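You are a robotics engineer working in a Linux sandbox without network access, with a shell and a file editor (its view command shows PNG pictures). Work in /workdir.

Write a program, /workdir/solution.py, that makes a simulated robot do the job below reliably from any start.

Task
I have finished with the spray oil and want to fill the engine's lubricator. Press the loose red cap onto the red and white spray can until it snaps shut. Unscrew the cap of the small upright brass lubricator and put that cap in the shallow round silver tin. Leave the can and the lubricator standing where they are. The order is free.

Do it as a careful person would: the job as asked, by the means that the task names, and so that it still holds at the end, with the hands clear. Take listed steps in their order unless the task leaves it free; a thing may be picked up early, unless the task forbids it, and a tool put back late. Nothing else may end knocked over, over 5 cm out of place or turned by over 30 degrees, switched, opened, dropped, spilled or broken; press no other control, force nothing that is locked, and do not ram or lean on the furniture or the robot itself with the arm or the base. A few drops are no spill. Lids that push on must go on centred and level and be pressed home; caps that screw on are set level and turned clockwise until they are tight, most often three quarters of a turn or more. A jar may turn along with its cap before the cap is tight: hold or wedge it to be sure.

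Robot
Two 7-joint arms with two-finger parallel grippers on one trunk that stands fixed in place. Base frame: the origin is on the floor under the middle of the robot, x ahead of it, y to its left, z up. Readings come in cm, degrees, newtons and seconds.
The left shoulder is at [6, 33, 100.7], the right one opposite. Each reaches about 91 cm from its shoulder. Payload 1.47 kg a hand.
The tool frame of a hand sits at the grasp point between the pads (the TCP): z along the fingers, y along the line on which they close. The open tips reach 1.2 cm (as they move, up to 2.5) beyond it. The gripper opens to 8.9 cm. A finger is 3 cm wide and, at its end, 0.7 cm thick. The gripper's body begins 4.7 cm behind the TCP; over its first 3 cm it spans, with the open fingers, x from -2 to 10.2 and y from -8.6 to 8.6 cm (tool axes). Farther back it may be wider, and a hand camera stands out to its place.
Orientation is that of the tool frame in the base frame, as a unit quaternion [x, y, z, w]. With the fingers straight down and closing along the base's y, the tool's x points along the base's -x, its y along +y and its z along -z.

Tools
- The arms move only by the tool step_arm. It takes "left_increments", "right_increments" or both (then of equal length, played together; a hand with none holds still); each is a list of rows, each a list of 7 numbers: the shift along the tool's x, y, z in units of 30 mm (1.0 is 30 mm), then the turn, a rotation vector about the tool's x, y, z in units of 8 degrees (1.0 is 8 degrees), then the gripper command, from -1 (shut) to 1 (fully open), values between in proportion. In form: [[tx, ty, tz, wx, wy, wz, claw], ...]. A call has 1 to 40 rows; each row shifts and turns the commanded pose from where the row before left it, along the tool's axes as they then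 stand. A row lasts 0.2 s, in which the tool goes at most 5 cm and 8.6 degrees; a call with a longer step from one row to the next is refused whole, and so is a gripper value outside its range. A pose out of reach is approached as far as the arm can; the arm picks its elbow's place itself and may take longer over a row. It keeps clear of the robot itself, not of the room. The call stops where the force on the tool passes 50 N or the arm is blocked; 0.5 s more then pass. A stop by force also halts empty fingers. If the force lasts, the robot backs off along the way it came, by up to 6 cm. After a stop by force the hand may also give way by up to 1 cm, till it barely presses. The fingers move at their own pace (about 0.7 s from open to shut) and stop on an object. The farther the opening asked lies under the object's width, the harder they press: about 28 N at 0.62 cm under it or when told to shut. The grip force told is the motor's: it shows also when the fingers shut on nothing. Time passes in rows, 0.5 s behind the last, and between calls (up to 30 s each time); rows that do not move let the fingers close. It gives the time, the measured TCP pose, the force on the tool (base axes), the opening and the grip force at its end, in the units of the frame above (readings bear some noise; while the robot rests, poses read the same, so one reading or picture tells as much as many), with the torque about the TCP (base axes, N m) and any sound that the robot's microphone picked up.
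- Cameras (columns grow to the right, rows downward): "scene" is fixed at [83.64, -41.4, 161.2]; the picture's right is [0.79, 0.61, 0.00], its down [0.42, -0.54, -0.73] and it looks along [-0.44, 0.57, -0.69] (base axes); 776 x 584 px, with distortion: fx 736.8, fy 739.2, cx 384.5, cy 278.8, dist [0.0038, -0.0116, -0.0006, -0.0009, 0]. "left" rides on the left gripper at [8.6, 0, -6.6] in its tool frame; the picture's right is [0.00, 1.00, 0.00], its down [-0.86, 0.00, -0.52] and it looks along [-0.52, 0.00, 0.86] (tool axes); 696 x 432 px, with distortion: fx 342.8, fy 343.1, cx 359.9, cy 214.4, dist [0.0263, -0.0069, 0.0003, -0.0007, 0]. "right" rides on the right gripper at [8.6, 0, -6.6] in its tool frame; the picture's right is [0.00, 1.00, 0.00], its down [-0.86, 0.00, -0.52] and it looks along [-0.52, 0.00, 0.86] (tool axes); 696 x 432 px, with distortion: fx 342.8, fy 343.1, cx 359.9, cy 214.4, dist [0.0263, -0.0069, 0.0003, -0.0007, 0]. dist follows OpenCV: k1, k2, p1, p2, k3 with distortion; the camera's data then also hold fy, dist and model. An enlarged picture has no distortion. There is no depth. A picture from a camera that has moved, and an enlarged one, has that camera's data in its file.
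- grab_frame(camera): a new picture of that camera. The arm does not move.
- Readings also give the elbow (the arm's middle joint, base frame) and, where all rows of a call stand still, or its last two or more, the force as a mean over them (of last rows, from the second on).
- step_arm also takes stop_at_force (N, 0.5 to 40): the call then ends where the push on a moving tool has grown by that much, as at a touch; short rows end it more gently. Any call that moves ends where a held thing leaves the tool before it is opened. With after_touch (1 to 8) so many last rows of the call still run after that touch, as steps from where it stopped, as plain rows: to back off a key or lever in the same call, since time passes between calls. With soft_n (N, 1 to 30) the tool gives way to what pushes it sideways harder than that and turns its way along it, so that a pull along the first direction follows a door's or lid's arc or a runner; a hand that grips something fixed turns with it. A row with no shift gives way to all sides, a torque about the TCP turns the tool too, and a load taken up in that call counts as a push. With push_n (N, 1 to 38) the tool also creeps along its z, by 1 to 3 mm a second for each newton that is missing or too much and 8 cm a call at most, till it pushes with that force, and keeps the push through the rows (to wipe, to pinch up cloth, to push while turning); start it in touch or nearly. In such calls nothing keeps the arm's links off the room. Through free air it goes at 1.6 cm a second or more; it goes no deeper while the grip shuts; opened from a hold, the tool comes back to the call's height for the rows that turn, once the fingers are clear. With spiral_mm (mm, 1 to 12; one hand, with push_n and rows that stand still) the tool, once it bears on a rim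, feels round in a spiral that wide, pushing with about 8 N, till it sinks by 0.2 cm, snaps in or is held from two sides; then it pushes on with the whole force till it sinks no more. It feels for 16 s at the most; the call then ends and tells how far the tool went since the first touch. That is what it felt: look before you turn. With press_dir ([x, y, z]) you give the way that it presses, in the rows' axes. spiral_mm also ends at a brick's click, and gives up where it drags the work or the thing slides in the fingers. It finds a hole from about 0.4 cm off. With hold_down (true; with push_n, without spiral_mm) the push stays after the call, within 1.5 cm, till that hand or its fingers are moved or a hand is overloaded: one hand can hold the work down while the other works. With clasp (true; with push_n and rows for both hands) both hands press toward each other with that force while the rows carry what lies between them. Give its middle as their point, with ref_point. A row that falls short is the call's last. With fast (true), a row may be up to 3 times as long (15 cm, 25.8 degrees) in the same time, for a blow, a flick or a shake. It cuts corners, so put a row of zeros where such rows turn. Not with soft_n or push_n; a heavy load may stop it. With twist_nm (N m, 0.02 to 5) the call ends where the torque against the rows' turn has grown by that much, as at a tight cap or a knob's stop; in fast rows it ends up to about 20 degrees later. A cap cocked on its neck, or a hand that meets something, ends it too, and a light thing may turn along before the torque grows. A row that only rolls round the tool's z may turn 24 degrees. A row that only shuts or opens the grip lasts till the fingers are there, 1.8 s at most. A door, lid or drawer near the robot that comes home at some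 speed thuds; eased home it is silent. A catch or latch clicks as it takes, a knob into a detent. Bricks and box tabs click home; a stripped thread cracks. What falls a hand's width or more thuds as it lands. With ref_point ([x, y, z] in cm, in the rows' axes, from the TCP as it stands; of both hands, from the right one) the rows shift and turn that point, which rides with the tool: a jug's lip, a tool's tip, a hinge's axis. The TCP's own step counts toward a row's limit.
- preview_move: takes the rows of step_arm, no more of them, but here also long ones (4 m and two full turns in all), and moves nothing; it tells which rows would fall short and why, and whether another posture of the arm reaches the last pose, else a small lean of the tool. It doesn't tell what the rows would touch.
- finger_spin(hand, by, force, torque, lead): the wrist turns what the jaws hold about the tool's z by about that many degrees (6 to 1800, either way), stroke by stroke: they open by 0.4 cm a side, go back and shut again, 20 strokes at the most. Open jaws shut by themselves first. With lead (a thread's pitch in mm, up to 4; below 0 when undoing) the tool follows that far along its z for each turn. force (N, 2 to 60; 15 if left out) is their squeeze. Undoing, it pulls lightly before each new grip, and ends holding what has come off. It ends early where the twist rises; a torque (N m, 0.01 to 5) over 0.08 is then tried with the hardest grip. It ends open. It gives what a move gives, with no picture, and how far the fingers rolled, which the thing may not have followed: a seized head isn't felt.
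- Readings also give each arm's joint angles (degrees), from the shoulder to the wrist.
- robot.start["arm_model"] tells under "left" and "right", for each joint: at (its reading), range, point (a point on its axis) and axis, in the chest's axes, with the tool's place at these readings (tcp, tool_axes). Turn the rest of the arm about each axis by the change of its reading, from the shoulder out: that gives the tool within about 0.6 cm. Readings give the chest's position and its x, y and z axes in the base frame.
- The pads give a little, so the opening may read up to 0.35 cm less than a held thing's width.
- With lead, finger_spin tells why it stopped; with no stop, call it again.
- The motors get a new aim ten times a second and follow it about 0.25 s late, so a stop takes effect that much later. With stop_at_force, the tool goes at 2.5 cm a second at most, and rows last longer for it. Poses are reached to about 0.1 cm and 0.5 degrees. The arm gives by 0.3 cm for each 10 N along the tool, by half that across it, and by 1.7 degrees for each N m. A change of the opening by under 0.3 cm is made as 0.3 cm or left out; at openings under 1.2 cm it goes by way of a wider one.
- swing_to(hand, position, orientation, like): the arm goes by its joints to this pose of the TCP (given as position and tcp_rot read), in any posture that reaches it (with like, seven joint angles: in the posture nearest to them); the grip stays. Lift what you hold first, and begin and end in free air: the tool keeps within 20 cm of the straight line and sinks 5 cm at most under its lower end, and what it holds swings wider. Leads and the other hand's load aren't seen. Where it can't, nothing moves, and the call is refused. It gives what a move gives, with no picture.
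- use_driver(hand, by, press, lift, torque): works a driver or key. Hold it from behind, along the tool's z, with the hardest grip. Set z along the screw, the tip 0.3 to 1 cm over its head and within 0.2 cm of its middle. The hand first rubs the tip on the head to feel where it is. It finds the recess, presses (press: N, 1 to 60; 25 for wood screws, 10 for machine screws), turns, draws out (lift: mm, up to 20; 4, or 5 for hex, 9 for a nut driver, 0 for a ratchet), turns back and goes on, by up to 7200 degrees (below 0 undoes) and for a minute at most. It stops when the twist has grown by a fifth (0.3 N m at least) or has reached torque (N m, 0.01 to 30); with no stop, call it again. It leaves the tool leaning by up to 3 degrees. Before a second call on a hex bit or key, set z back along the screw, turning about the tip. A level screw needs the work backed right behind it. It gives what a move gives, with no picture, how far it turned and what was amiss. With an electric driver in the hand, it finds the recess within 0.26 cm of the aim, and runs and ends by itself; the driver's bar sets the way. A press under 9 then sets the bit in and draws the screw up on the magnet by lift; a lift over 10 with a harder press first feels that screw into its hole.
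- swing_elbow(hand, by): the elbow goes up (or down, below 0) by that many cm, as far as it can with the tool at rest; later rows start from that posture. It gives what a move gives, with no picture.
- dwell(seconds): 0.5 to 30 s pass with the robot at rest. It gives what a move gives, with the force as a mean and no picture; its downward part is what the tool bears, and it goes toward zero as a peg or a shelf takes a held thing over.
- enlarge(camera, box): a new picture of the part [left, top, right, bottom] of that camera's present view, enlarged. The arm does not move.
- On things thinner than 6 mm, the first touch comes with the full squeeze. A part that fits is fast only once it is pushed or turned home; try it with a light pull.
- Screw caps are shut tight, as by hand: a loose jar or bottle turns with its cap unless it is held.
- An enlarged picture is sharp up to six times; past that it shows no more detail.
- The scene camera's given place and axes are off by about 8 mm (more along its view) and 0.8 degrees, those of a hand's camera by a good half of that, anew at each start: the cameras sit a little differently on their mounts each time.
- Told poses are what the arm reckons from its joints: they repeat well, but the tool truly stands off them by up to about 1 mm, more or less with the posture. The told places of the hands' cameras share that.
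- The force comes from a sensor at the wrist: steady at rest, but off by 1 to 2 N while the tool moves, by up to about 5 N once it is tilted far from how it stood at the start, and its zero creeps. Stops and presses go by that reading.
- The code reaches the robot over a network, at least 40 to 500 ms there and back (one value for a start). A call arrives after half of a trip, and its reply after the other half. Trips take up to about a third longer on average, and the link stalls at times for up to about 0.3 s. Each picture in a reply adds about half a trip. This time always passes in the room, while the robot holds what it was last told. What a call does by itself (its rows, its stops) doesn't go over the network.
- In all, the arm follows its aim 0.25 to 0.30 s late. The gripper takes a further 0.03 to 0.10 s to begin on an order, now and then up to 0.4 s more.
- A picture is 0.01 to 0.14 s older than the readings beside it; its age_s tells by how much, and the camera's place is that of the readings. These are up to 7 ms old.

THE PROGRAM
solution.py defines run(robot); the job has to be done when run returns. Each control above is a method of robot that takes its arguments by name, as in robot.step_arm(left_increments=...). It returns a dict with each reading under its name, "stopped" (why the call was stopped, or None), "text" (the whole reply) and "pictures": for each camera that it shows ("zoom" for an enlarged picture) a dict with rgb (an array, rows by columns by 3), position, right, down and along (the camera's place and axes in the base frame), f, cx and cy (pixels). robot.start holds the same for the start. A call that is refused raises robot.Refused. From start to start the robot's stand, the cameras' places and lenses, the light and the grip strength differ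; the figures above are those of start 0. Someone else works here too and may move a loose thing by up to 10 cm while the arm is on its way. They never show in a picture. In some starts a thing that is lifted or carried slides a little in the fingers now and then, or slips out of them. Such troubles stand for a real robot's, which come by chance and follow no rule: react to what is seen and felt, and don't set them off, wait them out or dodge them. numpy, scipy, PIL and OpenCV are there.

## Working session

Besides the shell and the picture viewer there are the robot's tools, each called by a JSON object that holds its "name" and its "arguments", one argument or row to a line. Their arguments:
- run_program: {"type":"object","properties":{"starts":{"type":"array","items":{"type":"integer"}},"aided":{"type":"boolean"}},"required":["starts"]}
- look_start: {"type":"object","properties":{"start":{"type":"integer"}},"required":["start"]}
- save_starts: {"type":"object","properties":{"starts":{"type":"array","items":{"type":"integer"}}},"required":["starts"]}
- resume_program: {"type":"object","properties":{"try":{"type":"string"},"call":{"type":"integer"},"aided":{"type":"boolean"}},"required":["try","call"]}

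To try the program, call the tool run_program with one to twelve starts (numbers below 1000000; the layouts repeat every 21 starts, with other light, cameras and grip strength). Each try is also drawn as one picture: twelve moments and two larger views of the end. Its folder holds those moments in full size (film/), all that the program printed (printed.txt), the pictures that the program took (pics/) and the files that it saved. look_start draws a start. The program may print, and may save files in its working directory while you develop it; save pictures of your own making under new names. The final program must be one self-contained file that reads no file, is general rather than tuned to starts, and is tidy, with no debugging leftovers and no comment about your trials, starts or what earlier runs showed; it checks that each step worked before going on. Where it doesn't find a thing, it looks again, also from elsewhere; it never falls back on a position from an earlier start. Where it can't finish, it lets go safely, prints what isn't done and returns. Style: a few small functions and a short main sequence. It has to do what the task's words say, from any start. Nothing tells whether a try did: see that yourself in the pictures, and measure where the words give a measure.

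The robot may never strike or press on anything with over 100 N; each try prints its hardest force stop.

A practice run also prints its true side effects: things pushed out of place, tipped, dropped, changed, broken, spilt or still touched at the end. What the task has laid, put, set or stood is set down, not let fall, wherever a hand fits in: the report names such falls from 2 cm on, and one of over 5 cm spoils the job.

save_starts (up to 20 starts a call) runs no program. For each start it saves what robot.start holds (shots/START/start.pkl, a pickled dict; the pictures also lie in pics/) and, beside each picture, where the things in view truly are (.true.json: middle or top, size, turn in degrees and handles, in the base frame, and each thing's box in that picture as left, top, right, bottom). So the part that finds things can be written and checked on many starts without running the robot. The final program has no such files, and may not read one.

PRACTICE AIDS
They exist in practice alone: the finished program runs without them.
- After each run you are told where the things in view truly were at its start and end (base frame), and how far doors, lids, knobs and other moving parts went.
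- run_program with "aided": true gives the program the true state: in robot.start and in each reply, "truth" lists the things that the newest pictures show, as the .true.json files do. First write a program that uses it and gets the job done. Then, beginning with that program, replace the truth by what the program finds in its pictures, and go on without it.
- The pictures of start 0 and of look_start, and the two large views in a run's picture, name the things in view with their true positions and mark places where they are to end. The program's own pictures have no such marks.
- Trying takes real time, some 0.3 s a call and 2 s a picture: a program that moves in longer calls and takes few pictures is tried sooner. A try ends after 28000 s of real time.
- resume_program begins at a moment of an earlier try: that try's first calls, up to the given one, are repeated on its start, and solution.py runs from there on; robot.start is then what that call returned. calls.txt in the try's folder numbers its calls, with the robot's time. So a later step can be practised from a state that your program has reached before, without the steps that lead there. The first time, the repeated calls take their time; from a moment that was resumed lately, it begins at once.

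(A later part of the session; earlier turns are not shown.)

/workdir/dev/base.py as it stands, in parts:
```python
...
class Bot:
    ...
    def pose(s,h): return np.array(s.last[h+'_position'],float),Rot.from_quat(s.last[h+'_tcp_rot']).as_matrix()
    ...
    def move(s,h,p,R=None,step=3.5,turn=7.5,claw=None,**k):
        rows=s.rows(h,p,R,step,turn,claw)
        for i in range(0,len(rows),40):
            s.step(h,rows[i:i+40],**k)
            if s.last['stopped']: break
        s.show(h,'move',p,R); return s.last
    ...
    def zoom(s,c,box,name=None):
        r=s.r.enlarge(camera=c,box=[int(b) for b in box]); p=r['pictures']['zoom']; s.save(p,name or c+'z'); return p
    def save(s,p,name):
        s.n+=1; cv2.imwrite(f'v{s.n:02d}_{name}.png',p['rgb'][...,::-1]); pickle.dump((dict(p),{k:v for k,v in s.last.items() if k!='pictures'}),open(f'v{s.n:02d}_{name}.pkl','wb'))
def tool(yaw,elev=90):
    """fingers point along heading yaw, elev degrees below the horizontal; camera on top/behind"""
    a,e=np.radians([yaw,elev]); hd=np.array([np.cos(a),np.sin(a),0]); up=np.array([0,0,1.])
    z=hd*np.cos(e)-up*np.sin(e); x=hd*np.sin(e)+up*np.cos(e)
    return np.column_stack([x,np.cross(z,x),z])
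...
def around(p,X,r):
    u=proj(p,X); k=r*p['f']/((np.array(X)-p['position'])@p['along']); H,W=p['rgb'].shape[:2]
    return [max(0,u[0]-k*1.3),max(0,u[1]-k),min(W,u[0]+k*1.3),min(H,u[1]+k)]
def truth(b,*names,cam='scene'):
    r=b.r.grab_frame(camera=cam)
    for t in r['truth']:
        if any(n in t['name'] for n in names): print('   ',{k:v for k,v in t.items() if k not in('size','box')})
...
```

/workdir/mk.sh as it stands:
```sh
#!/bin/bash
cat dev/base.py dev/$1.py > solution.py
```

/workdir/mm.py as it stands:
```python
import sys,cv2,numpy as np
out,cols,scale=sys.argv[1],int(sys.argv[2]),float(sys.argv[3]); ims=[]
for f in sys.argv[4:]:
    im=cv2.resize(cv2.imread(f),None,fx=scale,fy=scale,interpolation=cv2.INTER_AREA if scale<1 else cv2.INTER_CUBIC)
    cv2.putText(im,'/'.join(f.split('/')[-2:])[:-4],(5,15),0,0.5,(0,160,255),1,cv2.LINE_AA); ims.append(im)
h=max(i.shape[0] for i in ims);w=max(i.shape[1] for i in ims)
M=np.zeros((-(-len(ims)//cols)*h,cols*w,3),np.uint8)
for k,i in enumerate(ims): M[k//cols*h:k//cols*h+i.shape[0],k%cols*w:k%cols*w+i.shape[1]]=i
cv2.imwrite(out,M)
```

View /workdir/m.png

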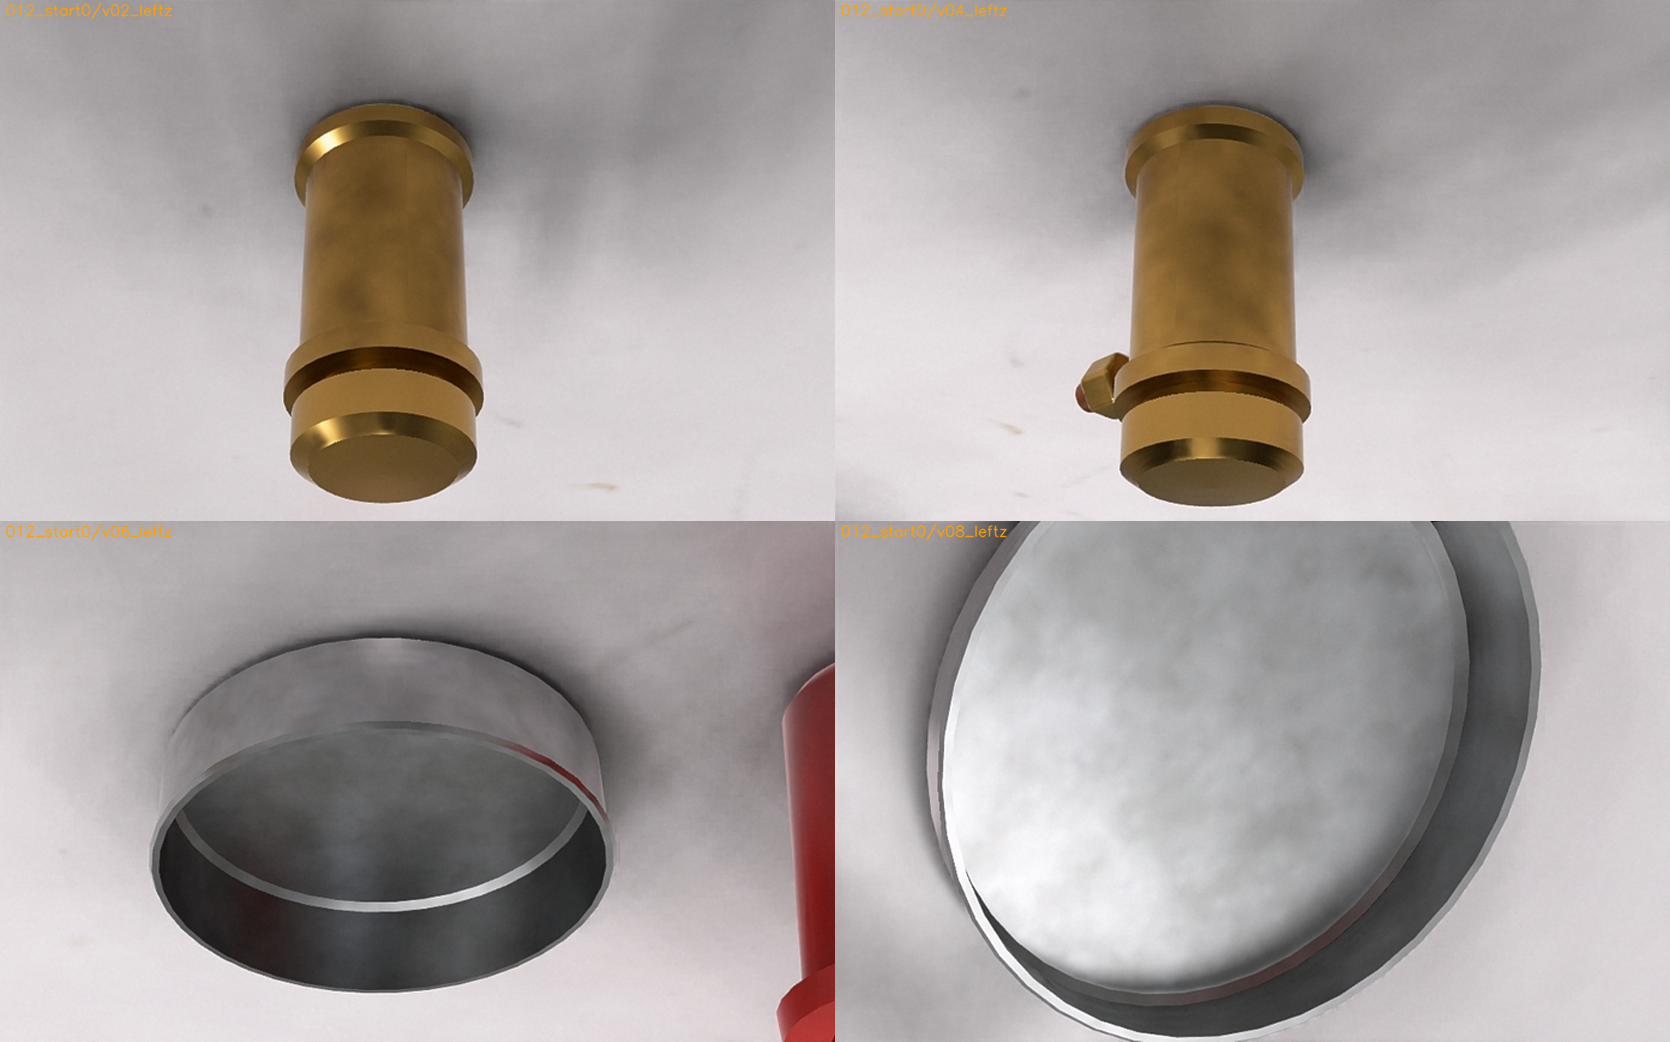

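```bash
cd /workdir; cat > dev/prof.py <<'E'
import sys; sys.path.insert(0,'dev')
from base import *
p,L=pickle.load(open('runs/012_start0/v02_leftz.pkl','rb'))
def hz(y,r,A):
    d=p['along']+p['right']*((384/1.2-p['cx'])/p['f'])+p['down']*((y/1.2-p['cy'])/p['f'])
    t=(A+r-p['position'][1])/d[1]; return p['position'][2]+t*d[2]
for A in (15,15.2,14.8):
  z0=hz(103,1.1,A)
  print(A,z0,[round(hz(y,r,A)-z0,2) for y,r in ((121,1.1),(136,.95),(325,1.1),(347,1.1),(368,1.0),(412,1.0),(432,.8),(502,-.8))], 'width',166/p['f']*((np.array([57.5,A,91.2])-p['position'])@p['along']))
E
python3 dev/prof.py
cat > dev/e9.py <<'E'
def view(b,h,X,yaw,elev,dist,aim=-12):
    R=tool(yaw,elev); a=np.radians(31.2+aim)
    d=R@np.array([-np.sin(a),0,np.cos(a)])
    P=X-d*dist-R@[8.6,0,-6.6]
    b.move(h,P,R)
    p=dict(b.mount[h]); P,R=b.pose(h)
    for k in ('right','down','along'): p[k]=R@p[k]
    p['position']=P+R@p['position']
    return p
def run(robot):
    b=Bot(robot); log=open('log.txt','w')
    def show(h,tag,p=None,R=None):
        print(h,b.pose(h)[0],b.pose(h)[0]-p,b.last[h+'_joint angles'],b.last['stopped'],file=log,flush=True)
    b.show=show
    b.mount={}
    for h in('left','right'):
        p=dict(robot.start['pictures'][h]); P,R=b.pose(h)
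        for k in ('right','down','along'): p[k]=R.T@p[k]
        p['position']=R.T@(p['position']-P); b.mount[h]=p
    b.move('left',[52,18,120],tool(195)); b.move('right',[52,-12,120],tool(165))
    T={}
    for h in('left','right'):
        r=robot.grab_frame(camera=h); b.save(r['pictures'][h],'survey_'+h)
        for t in r['truth']: T[t['name']]=np.array(t['centre'])
    pickle.dump(T,open('truth.pkl','wb'))
    X=T['lid']; h='right'
    for v in ((165,90,30),(130,110,32),(90,90,30),(20,80,30),(150,65,32)):
        p=view(b,h,X,*v); b.zoom(h,around(p,X,6),'cap')
    X=T['penetrating oil can']-[0,0,7]
    for v in ((165,105,34),(120,105,34)):
        p=view(b,h,X,*v,aim=0); b.zoom(h,around(p,X,6),'can')
    b.move('right',[45,-15,120],tool(165))
    X=T['lubricator cap']-[0,0,1.6]; h='left'
    for v in ((195,115,24),(195,70,28),(270,90,30),(360,90,28),(430,115,22)):
        p=view(b,h,X,*v); b.zoom(h,around(p,X,4),'lub')
    X=T['nut tin']
    for v in ((450,90,24),(490,105,22)):
        p=view(b,h,X,*v); b.zoom(h,around(p,X,5),'tin')
E
./mk.sh e9
```

```text
15 88.83814907586628 [np.float64(0.27), np.float64(0.35), np.float64(3.0), np.float64(3.26), np.float64(3.44), np.float64(3.94), np.float64(4.05), np.float64(4.04)] width 2.204428312197133
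15.2 89.0359076442421 [np.float64(0.26), np.float64(0.34), np.float64(2.93), np.float64(3.19), np.float64(3.37), np.float64(3.86), np.float64(3.96), np.float64(3.94)] width 2.174428848334879
14.8 88.64039050749045 [np.float64(0.28), np.float64(0.36), np.float64(3.06), np.float64(3.32), np.float64(3.51), np.float64(4.02), np.float64(4.14), np.float64(4.15)] width 2.2344277760593867
```

{"name": "run_program", "arguments": {
  "starts": [2,4,7,3],
  "aided": true
}}

```text
start 2: the program ran to its end; ended at 48 s after 33 calls; force stops 0; side effects: none; picture: runs/013_start2/film.png
truly, at the start (base frame, cm): penetrating oil can middle [62.5, -5.0, 96.1], turned -90.0 degrees; brass lubricator middle [62.5, 14.4, 89.7], turned -90.0 degrees; lubricator cap middle [62.5, 15.0, 91.8], turned -90.0 degrees
truly, at the end (base frame, cm): penetrating oil can middle [62.5, -5.0, 96.1], turned -90.0 degrees; brass lubricator middle [62.5, 14.4, 89.7], turned -90.0 degrees; nut tin middle [74.5, 21.0, 88.8], turned -90.0 degrees; lubricator cap middle [62.5, 15.0, 91.8], turned -90.0 degrees; second connecting rod middle [80.3, 31.1, 89.0], turned -76.0 degrees; second big end cap middle [79.5, 34.3, 88.8], turned -76.0 degrees; bare eccentric middle [85.5, 29.0, 89.0], turned -40.0 degrees; red parts tray middle [82.0, 35.0, 90.5], turned -90.0 degrees; strap cap middle [81.0, 7.0, 89.7], turned -119.0 degrees; astern eccentric rod middle [83.5, 36.7, 89.2], turned -16.0 degrees; astern strap cap middle [81.0, 38.8, 88.8], turned -16.0 degrees; ahead eccentric rod middle [84.2, 37.3, 88.8], turned 71.0 degrees; eccentric rod middle [83.9, 5.4, 89.7], turned -119.0 degrees; crankshaft middle [80.0, 3.5, 89.9], turned -119.0 degrees; steel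 eccentric middle [85.0, 40.5, 89.1], turned -104.0 degrees; connecting rod middle [76.5, 1.5, 89.0], turned -119.0 degrees

start 4: the program ran to its end; ended at 38 s after 33 calls; force stops 0; side effects: none; picture: runs/013_start4/film.png
truly, at the start (base frame, cm): penetrating oil can middle [57.5, 0.0, 96.1], turned -90.0 degrees; brass lubricator middle [57.5, 19.4, 89.7], turned -90.0 degrees; lid middle [59.0, -12.0, 90.3], turned -90.0 degrees; lubricator cap middle [57.5, 20.0, 91.8], turned -90.0 degrees
truly, at the end (base frame, cm): penetrating oil can middle [57.5, 0.0, 96.1], turned -90.0 degrees; brass lubricator middle [57.5, 19.4, 89.7], turned -90.0 degrees; nut tin middle [69.5, 26.0, 88.8], turned -90.0 degrees; lubricator cap middle [57.5, 20.0, 91.8], turned -90.0 degrees; second connecting rod middle [75.3, 36.1, 89.0], turned -76.0 degrees; second big end cap middle [74.5, 39.3, 88.8], turned -76.0 degrees; bare eccentric middle [80.5, 34.0, 89.0], turned -40.0 degrees; red parts tray middle [77.0, 40.0, 90.5], turned -90.0 degrees; strap cap middle [76.0, 12.0, 89.7], turned -119.0 degrees; astern eccentric rod middle [78.5, 41.7, 89.2], turned -16.0 degrees; astern strap cap middle [76.0, 43.8, 88.8], turned -16.0 degrees; ahead eccentric rod middle [79.2, 42.3, 88.8], turned 71.0 degrees; eccentric rod middle [78.9, 10.4, 89.7], turned -119.0 degrees; crankshaft middle [75.0, 8.5, 89.9], turned -119.0 degrees; steel eccentric middle [80.0, 45.5, 89.1], turned -104.0 degrees; connecting rod middle [71.5, 6.5, 89.0], turned -119.0 degrees

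start 7: the program ran to its end; ended at 38 s after 33 calls; force stops 0; side effects: none; picture: runs/013_start7/film.png
truly, at the start (base frame, cm): penetrating oil can middle [57.5, 0.0, 96.1], turned -90.0 degrees; brass lubricator middle [57.5, 19.4, 89.7], turned -90.0 degrees; lubricator cap middle [57.5, 20.0, 91.8], turned -90.0 degrees; lid middle [59.0, -12.0, 90.3], turned -90.0 degrees
truly, at the end (base frame, cm): penetrating oil can middle [57.5, 0.0, 96.1], turned -90.0 degrees; brass lubricator middle [57.5, 19.4, 89.7], turned -90.0 degrees; nut tin middle [69.5, 26.0, 88.8], turned -90.0 degrees; lubricator cap middle [57.5, 20.0, 91.8], turned -90.0 degrees; second connecting rod middle [75.3, 36.1, 89.0], turned -76.0 degrees; second big end nut middle [73.9, 38.3, 88.9], turned -76.0 degrees; second big end nut middle [75.5, 38.7, 88.9], turned -76.0 degrees; second big end cap middle [74.5, 39.3, 88.8], turned -76.0 degrees; bare eccentric middle [80.5, 34.0, 89.0], turned -40.0 degrees; red parts tray middle [77.0, 40.0, 90.5], turned -90.0 degrees; strap cap middle [76.0, 12.0, 89.7], turned -119.0 degrees; astern eccentric rod middle [78.5, 41.7, 89.2], turned -16.0 degrees; strap nut middle [76.9, 11.3, 91.1], turned -119.0 degrees; astern strap cap middle [76.0, 43.8, 88.8], turned -16.0 degrees; ahead eccentric rod middle [79.2, 42.3, 88.8], turned 71.0 degrees; eccentric rod middle [78.9, 10.4, 89.7], turned -119.0 degrees
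truly, parts that move: pump strap liner turns from 0 (shut) to 360 (open) degrees: 0 at the start, 0 to 0 on the way, 0 at the end

start 3: the program ran to its end; ended at 45 s after 33 calls; force stops 0; side effects: none; picture: runs/013_start3/film.png
truly, at the start (base frame, cm): penetrating oil can middle [57.5, -5.0, 96.1], turned -90.0 degrees; brass lubricator middle [57.5, 14.4, 89.7], turned -90.0 degrees; lubricator cap middle [57.5, 15.0, 91.8], turned -90.0 degrees; lid middle [59.0, -17.0, 90.3], turned -90.0 degrees
truly, at the end (base frame, cm): penetrating oil can middle [57.5, -5.0, 96.1], turned -90.0 degrees; brass lubricator middle [57.5, 14.4, 89.7], turned -90.0 degrees; nut tin middle [69.5, 21.0, 88.8], turned -90.0 degrees; lubricator cap middle [57.5, 15.0, 91.8], turned -90.0 degrees; second connecting rod middle [75.3, 31.1, 89.0], turned -76.0 degrees; second big end cap middle [74.5, 34.3, 88.8], turned -76.0 degrees; bare eccentric middle [80.5, 29.0, 89.0], turned -40.0 degrees; red parts tray middle [77.0, 35.0, 90.5], turned -90.0 degrees; strap cap middle [76.0, 7.0, 89.7], turned -119.0 degrees; astern eccentric rod middle [78.5, 36.7, 89.2], turned -16.0 degrees; astern strap cap middle [76.0, 38.8, 88.8], turned -16.0 degrees; ahead eccentric rod middle [79.2, 37.3, 88.8], turned 71.0 degrees; eccentric rod middle [78.9, 5.4, 89.7], turned -119.0 degrees; crankshaft middle [75.0, 3.5, 89.9], turned -119.0 degrees; steel eccentric middle [80.0, 40.5, 89.1], turned -104.0 degrees; connecting rod middle [71.5, 1.5, 89.0], turned -119.0 degrees
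```

```bash
cd /workdir; cat runs/013_start2/log.txt | cut -c1-150; python3 mm.py m.png 4 0.65 runs/013_start4/v*.png
```

```text
left [ 52.01  18.1  120.11] [0.01 0.1  0.11] [47.2, 10.0, -35.1, 67.3, 5.8, 104.5, -151.1] None
right [ 51.99 -11.95 120.01] [-0.01  0.05  0.01] [29.9, 14.3, -6.9, 59.7, 1.4, 106.3, -141.3] None
right [ 62.83 -16.71 111.97] [ 0.05 -0.04 -0.06] [20.5, 29.3, -8.1, 52.0, 4.4, 98.9, -151.0] None
right [ 57.66  -9.38 111.8 ] [ 0.01  0.05 -0.04] [41.3, 16.3, -10.5, 74.8, -17.2, 86.1, -98.0] None
right [ 64.01 -15.73 112.1 ] [0.01 0.   0.07] [22.6, 35.7, -13.7, 41.9, 8.4, 103.0, -76.8] None
right [ 61.57 -17.89 111.91] [-0.06 -0.03 -0.01] [37.1, 13.6, -26.7, 79.3, 7.4, 78.7, -9.0] None
right [ 66.46 -19.55 112.17] [-4.67  1.57 -0.35] [6.1, 49.6, -9.3, 18.7, 27.6, 113.2, -75.4] None
right [ 48.48  -1.27 108.52] [ 0.01 -0.03  0.04] [35.3, 3.0, 6.9, 97.0, -13.7, 72.3, -119.5] None
right [ 53.06   4.71 108.39] [-2.18 -2.87 -0.09] [41.3, 28.0, 5.6, 61.4, -17.7, 91.4, -88.5] None
right [ 45.05 -14.99 119.96] [ 0.05  0.01 -0.04] [23.3, -3.7, 1.4, 82.3, 0.1, 101.3, -140.4] None
left [ 56.58  13.35 105.05] [ 0.02 -0.06 -0.01] [54.1, -2.2, -26.9, 112.5, -22.3, 52.3, -126.6] None
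left [ 64.88  15.7  107.64] [-3.62 -0.91 -1.41] [23.9, 46.3, -27.5, 32.3, 22.8, 109.6, -155.1] None
left [ 62.39  13.7  112.08] [-0.11 -0.03  0.15] [39.8, 35.9, -42.6, 47.8, 23.9, 102.9, -81.0] None
left [ 63.09  14.89 110.  ] [-0.02 -0.11 -0.04] [46.3, 38.1, -56.0, 54.1, 31.5, 100.3, 3.1] None
left [ 64.07  19.5  103.71] [-0.06  0.03  0.09] [34.6, 40.8, -55.9, 63.7, 54.2, 103.9, 59.2] None
left [ 70.41  20.03 104.21] [-4.09 -0.26 -0.66] [17.1, 57.9, -51.6, 22.5, 53.8, 109.2, 84.4] None
left [ 73.01  22.76 102.9 ] [ 0.02 -0.04  0.05] [36.8, 46.8, -61.2, 60.8, 53.3, 84.8, 116.3] None
```

View /workdir/m.png

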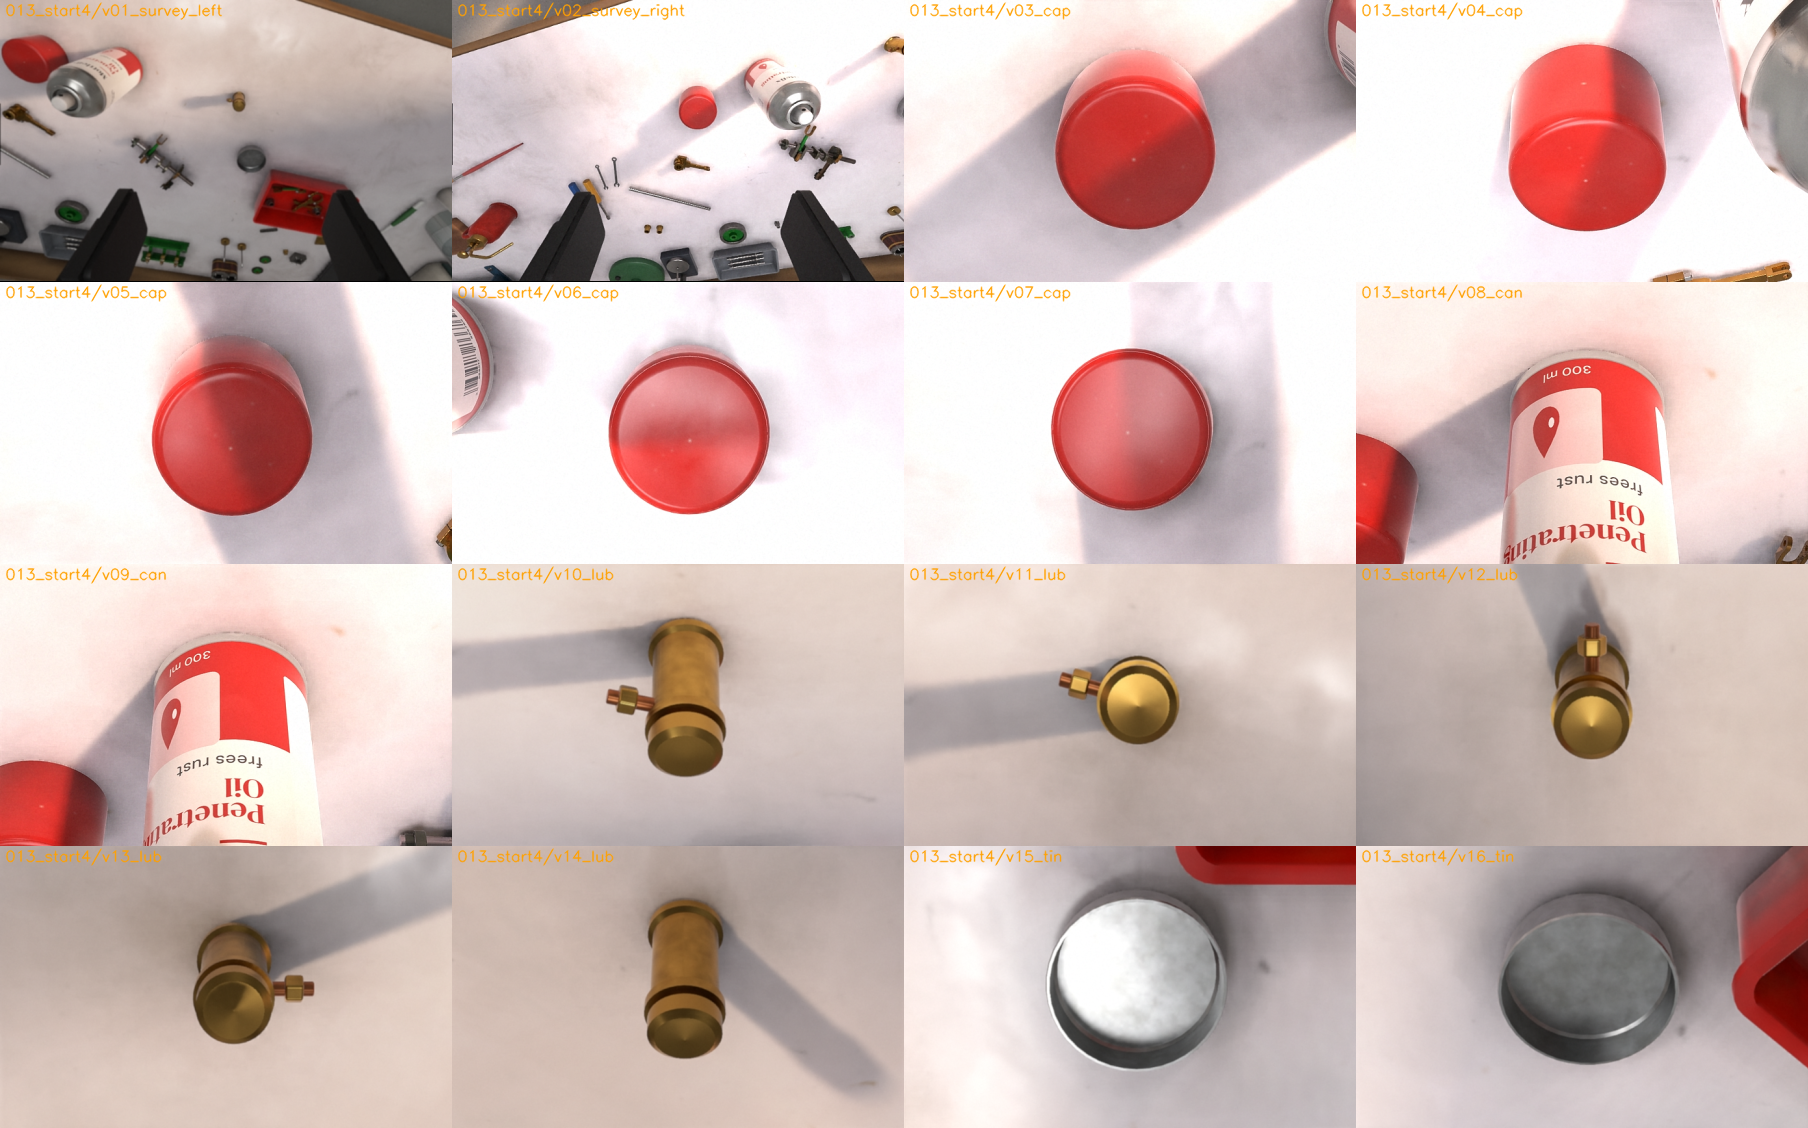

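```bash
cd /workdir; cat > dev/per.py <<'E'
import numpy as np, cv2, pickle, glob
from scipy.spatial.transform import Rotation as Rot
from scipy.optimize import least_squares
np.set_printoptions(precision=2,suppress=True,linewidth=200)
ANG=np.radians(np.arange(0,360,10)); DIRS=np.stack([np.cos(ANG),np.sin(ANG)])
def rings(*prof):
    a=np.radians(np.arange(0,360,4))
    return np.concatenate([np.stack([r*np.cos(a),r*np.sin(a),z+0*a],1) for r,z in prof])
def balanced(rgb):
    f=cv2.GaussianBlur(rgb.astype(np.float32),(0,0),0.8)+6
    flat=f.reshape(-1,3); sat=np.ptp(flat,axis=1)/flat.max(1)
    keep=flat[(sat<0.25)&(flat.max(1)<255)&(flat.min(1)>60)]
    w=np.median(keep/keep.mean(1,keepdims=True),0) if len(keep)>500 else np.ones(3)
    return f/w
def colour_mask(rgb,c):
    r,g,b=balanced(rgb).transpose(2,0,1)
    if c=='red': m=((r-g)/r>0.25)&(g-b<0.5*(r-g))&(r>35)
    else: m=((g-b)/g>0.24)&(r>g)&(g-b>0.3*(r-g))&(r>30)
    return m.astype(np.uint8)
def norm(p,px):
    K=np.array([[p['f'],0,p['cx']],[0,p.get('fy',p['f']),p['cy']],[0,0,1]])
    return cv2.undistortPoints(px.reshape(-1,1,2).astype(float),K,np.array(p.get('dist',np.zeros(5)),float)).reshape(-1,2)
def blobs(p,c):
    m=colour_mask(p['rgb'],c)
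    cs,_=cv2.findContours(m,cv2.RETR_EXTERNAL,cv2.CHAIN_APPROX_NONE)
    return [k for k in cs if cv2.contourArea(k)>30]
def frame(p,c):
    R=np.column_stack([p['right'],p['down'],p['along']])
    return p['position']+R@c[:3], R@Rot.from_rotvec(np.radians(c[3:])).as_matrix()
def support(p,c,pts):
    o,R=frame(p,c); q=(pts-o)@R; s=(q[:,:2]/q[:,2:])@DIRS
    return s.max(0),s.argmax(0),q[:,2].mean()
E
cat > dev/t1.py <<'E'
import sys; sys.path.insert(0,'dev')
from per import *
def load(d,kind,col):
    out=[]
    for f in sorted(glob.glob(f'{d}/v*_{kind}.pkl')):
        p,L=pickle.load(open(f,'rb')); bs=blobs(p,col); H,W=p['rgb'].shape[:2]
        k=max(bs,key=lambda k:cv2.contourArea(k)*(cv2.pointPolygonTest(cv2.convexHull(k),(W/2,H/2),True)>-60))
        out.append((p,(norm(p,k)@DIRS).max(0)))
    return out
def capm(s): 
    R,H,e=s; return rings((R,0),*[(R-e+e*np.cos(t),H-e+e*np.sin(t)) for t in np.radians([0,15,30,45,60,90])])
def lubm(s,yaw=-90):
    rb,rt,zt,rc,zc,rd,zd,L,zp=s
    a=np.radians(np.arange(0,360,30))
    pipe=np.concatenate([np.stack([x+0*a,r*np.cos(a),zp+r*np.sin(a)],1) for x,r in((L,.2),(L-.3,.35),(L-.75,.35))])@Rot.from_euler('z',yaw,degrees=True).as_matrix().T
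    return np.concatenate([rings((rb,0),(rb,.27),(rt,3.0),(rt,zt),(rc,zc),(rd,zd),(0,4.3)),pipe])
D=sorted(glob.glob('runs/013_*')); T=[pickle.load(open(d+'/truth.pkl','rb')) for d in D]
for kind,col,model,s0,name in (('cap','red',capm,[3.3,4.55,.4],'lid'),('lub','brass',lubm,[1.1,1.1,3.28,1.0,4.0,.8,4.15,2.2,2.5],'lubricator cap')):
    V=[load(d,kind,col) for d in D]; X=[np.array([*t[name][:2],88]) for t in T]
    def res(v,c,pts):
        r=[]
        for p,h in v:
            s,i,z=support(p,c,pts); r.append((h-s)*z*((i>=90) if kind=='cap' else 1))
        return np.concatenate(r)
    n=len(s0)
    def f(x):
        m=model(x[:n]); return np.concatenate([res(v,x[n+6*k:n+6*k+6],m+X[k])/0.1 for k,v in enumerate(V)]+[x[n:]/0.45,(x[:n]-s0)/0.15])
    x=least_squares(f,np.r_[s0,np.zeros(6*len(V))],x_scale=0.1).x; print(kind,np.round(x[:n],3).tolist())
    m=model(x[:n])
    for k,v in enumerate(V):
        c=x[n+6*k:n+6*k+6]
        g=lambda y:np.r_[res(v,y[3:],m+y[:3])/0.1,y[3:]/0.45]
        y=least_squares(g,np.r_[X[k]+0.5,np.zeros(6)]).x
        print(D[k],'cam',c,'rms',res(v,c,m+X[k]).reshape(len(v),-1).std(1)*10,'| free',y[:3]-X[k],y[3:],res(v,y[3:],m+y[:3]).reshape(len(v),-1).std(1)*10)
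E
python3 dev/t1.py
```

```text
cap [3.229, 4.499, 0.452]
runs/013_start2 cam [ 0.1  -0.13  0.71  0.15  0.2  -0.11] rms [0.13 0.12 0.08 0.07 0.1 ] | free [-0.02  0.    0.1 ] [ 0.1  -0.14  0.63  0.06  0.14  0.1 ] [0.07 0.08 0.1  0.08 0.06]
runs/013_start3 cam [ 0.03 -0.24  0.16  0.29  0.14 -0.  ] rms [0.14 0.09 0.18 0.23 0.11] | free [-0.02 -0.03  0.03] [ 0.1  -0.21  0.13  0.28 -0.03  0.09] [0.08 0.11 0.14 0.09 0.1 ]
runs/013_start4 cam [-0.47 -0.17 -0.12 -0.17  0.66 -0.3 ] rms [0.78 0.27 0.31 0.89 0.27] | free [-0.14 -0.1   0.01] [-0.21  0.03 -0.11  0.13 -0.1   0.02] [0.18 0.09 0.27 0.16 0.08]
runs/013_start7 cam [ 0.78 -0.05  0.62  0.18  0.56 -0.05] rms [0.08 0.12 0.07 0.09 0.13] | free [-0.   -0.01  0.05] [ 0.79 -0.06  0.56  0.11  0.51  0.04] [0.1  0.08 0.08 0.09 0.15]
lub [0.992, 1.131, 3.028, 1.005, 3.999, 0.778, 4.199, 2.034, 2.542]
runs/013_start2 cam [ 0.36 -0.26 -0.13 -0.15 -1.35 -0.22] rms [1.06 1.9  1.06 1.37 1.13] | free [-0.12 -0.18 -0.25] [-0.35 -0.37 -0.1  -0.06  0.18  0.04] [0.59 1.44 0.4  0.38 0.39]
runs/013_start3 cam [ 0.08  0.41  1.03  0.52 -0.02 -0.21] rms [0.88 0.57 0.44 0.83 0.82] | free [-0.05  0.1   0.02] [ 0.06  0.14  0.91 -0.18  0.01  0.04] [0.29 0.28 0.21 0.26 0.27]
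runs/013_start4 cam [ 0.56  0.21  0.87  0.68 -1.49 -0.86] rms [1.01 0.96 0.36 1.1  0.95] | free [-0.16 -0.01 -0.12] [ 0.02 -0.12  0.77  0.06 -0.32 -0.2 ] [0.49 0.54 0.37 0.31 0.3 ]
runs/013_start7 cam [-0.11  0.27  0.49  0.84  0.96  0.1 ] rms [0.49 0.72 0.61 0.82 0.61] | free [ 0.05  0.1  -0.01] [ 0.19  0.06  0.49  0.33  0.3  -0.04] [0.26 0.21 0.29 0.26 0.24]
```

```bash
cd /workdir; cat > dev/t2.py <<'E'
import sys; sys.path.insert(0,'dev')
from per import *
ims=[]
for d in sorted(glob.glob('runs/013_*')):
    for f in sorted(glob.glob(f'{d}/v*_lub.pkl')):
        p,L=pickle.load(open(f,'rb')); im=p['rgb'][...,::-1].copy()
        cv2.drawContours(im,blobs(p,'brass'),-1,(255,0,0),1); ims.append(im[40:390,190:510])
cv2.imwrite('m.png',np.vstack([np.hstack(ims[i:i+5]) for i in range(0,20,5)]))
E
python3 dev/t2.py
```

```text
(no output)
```

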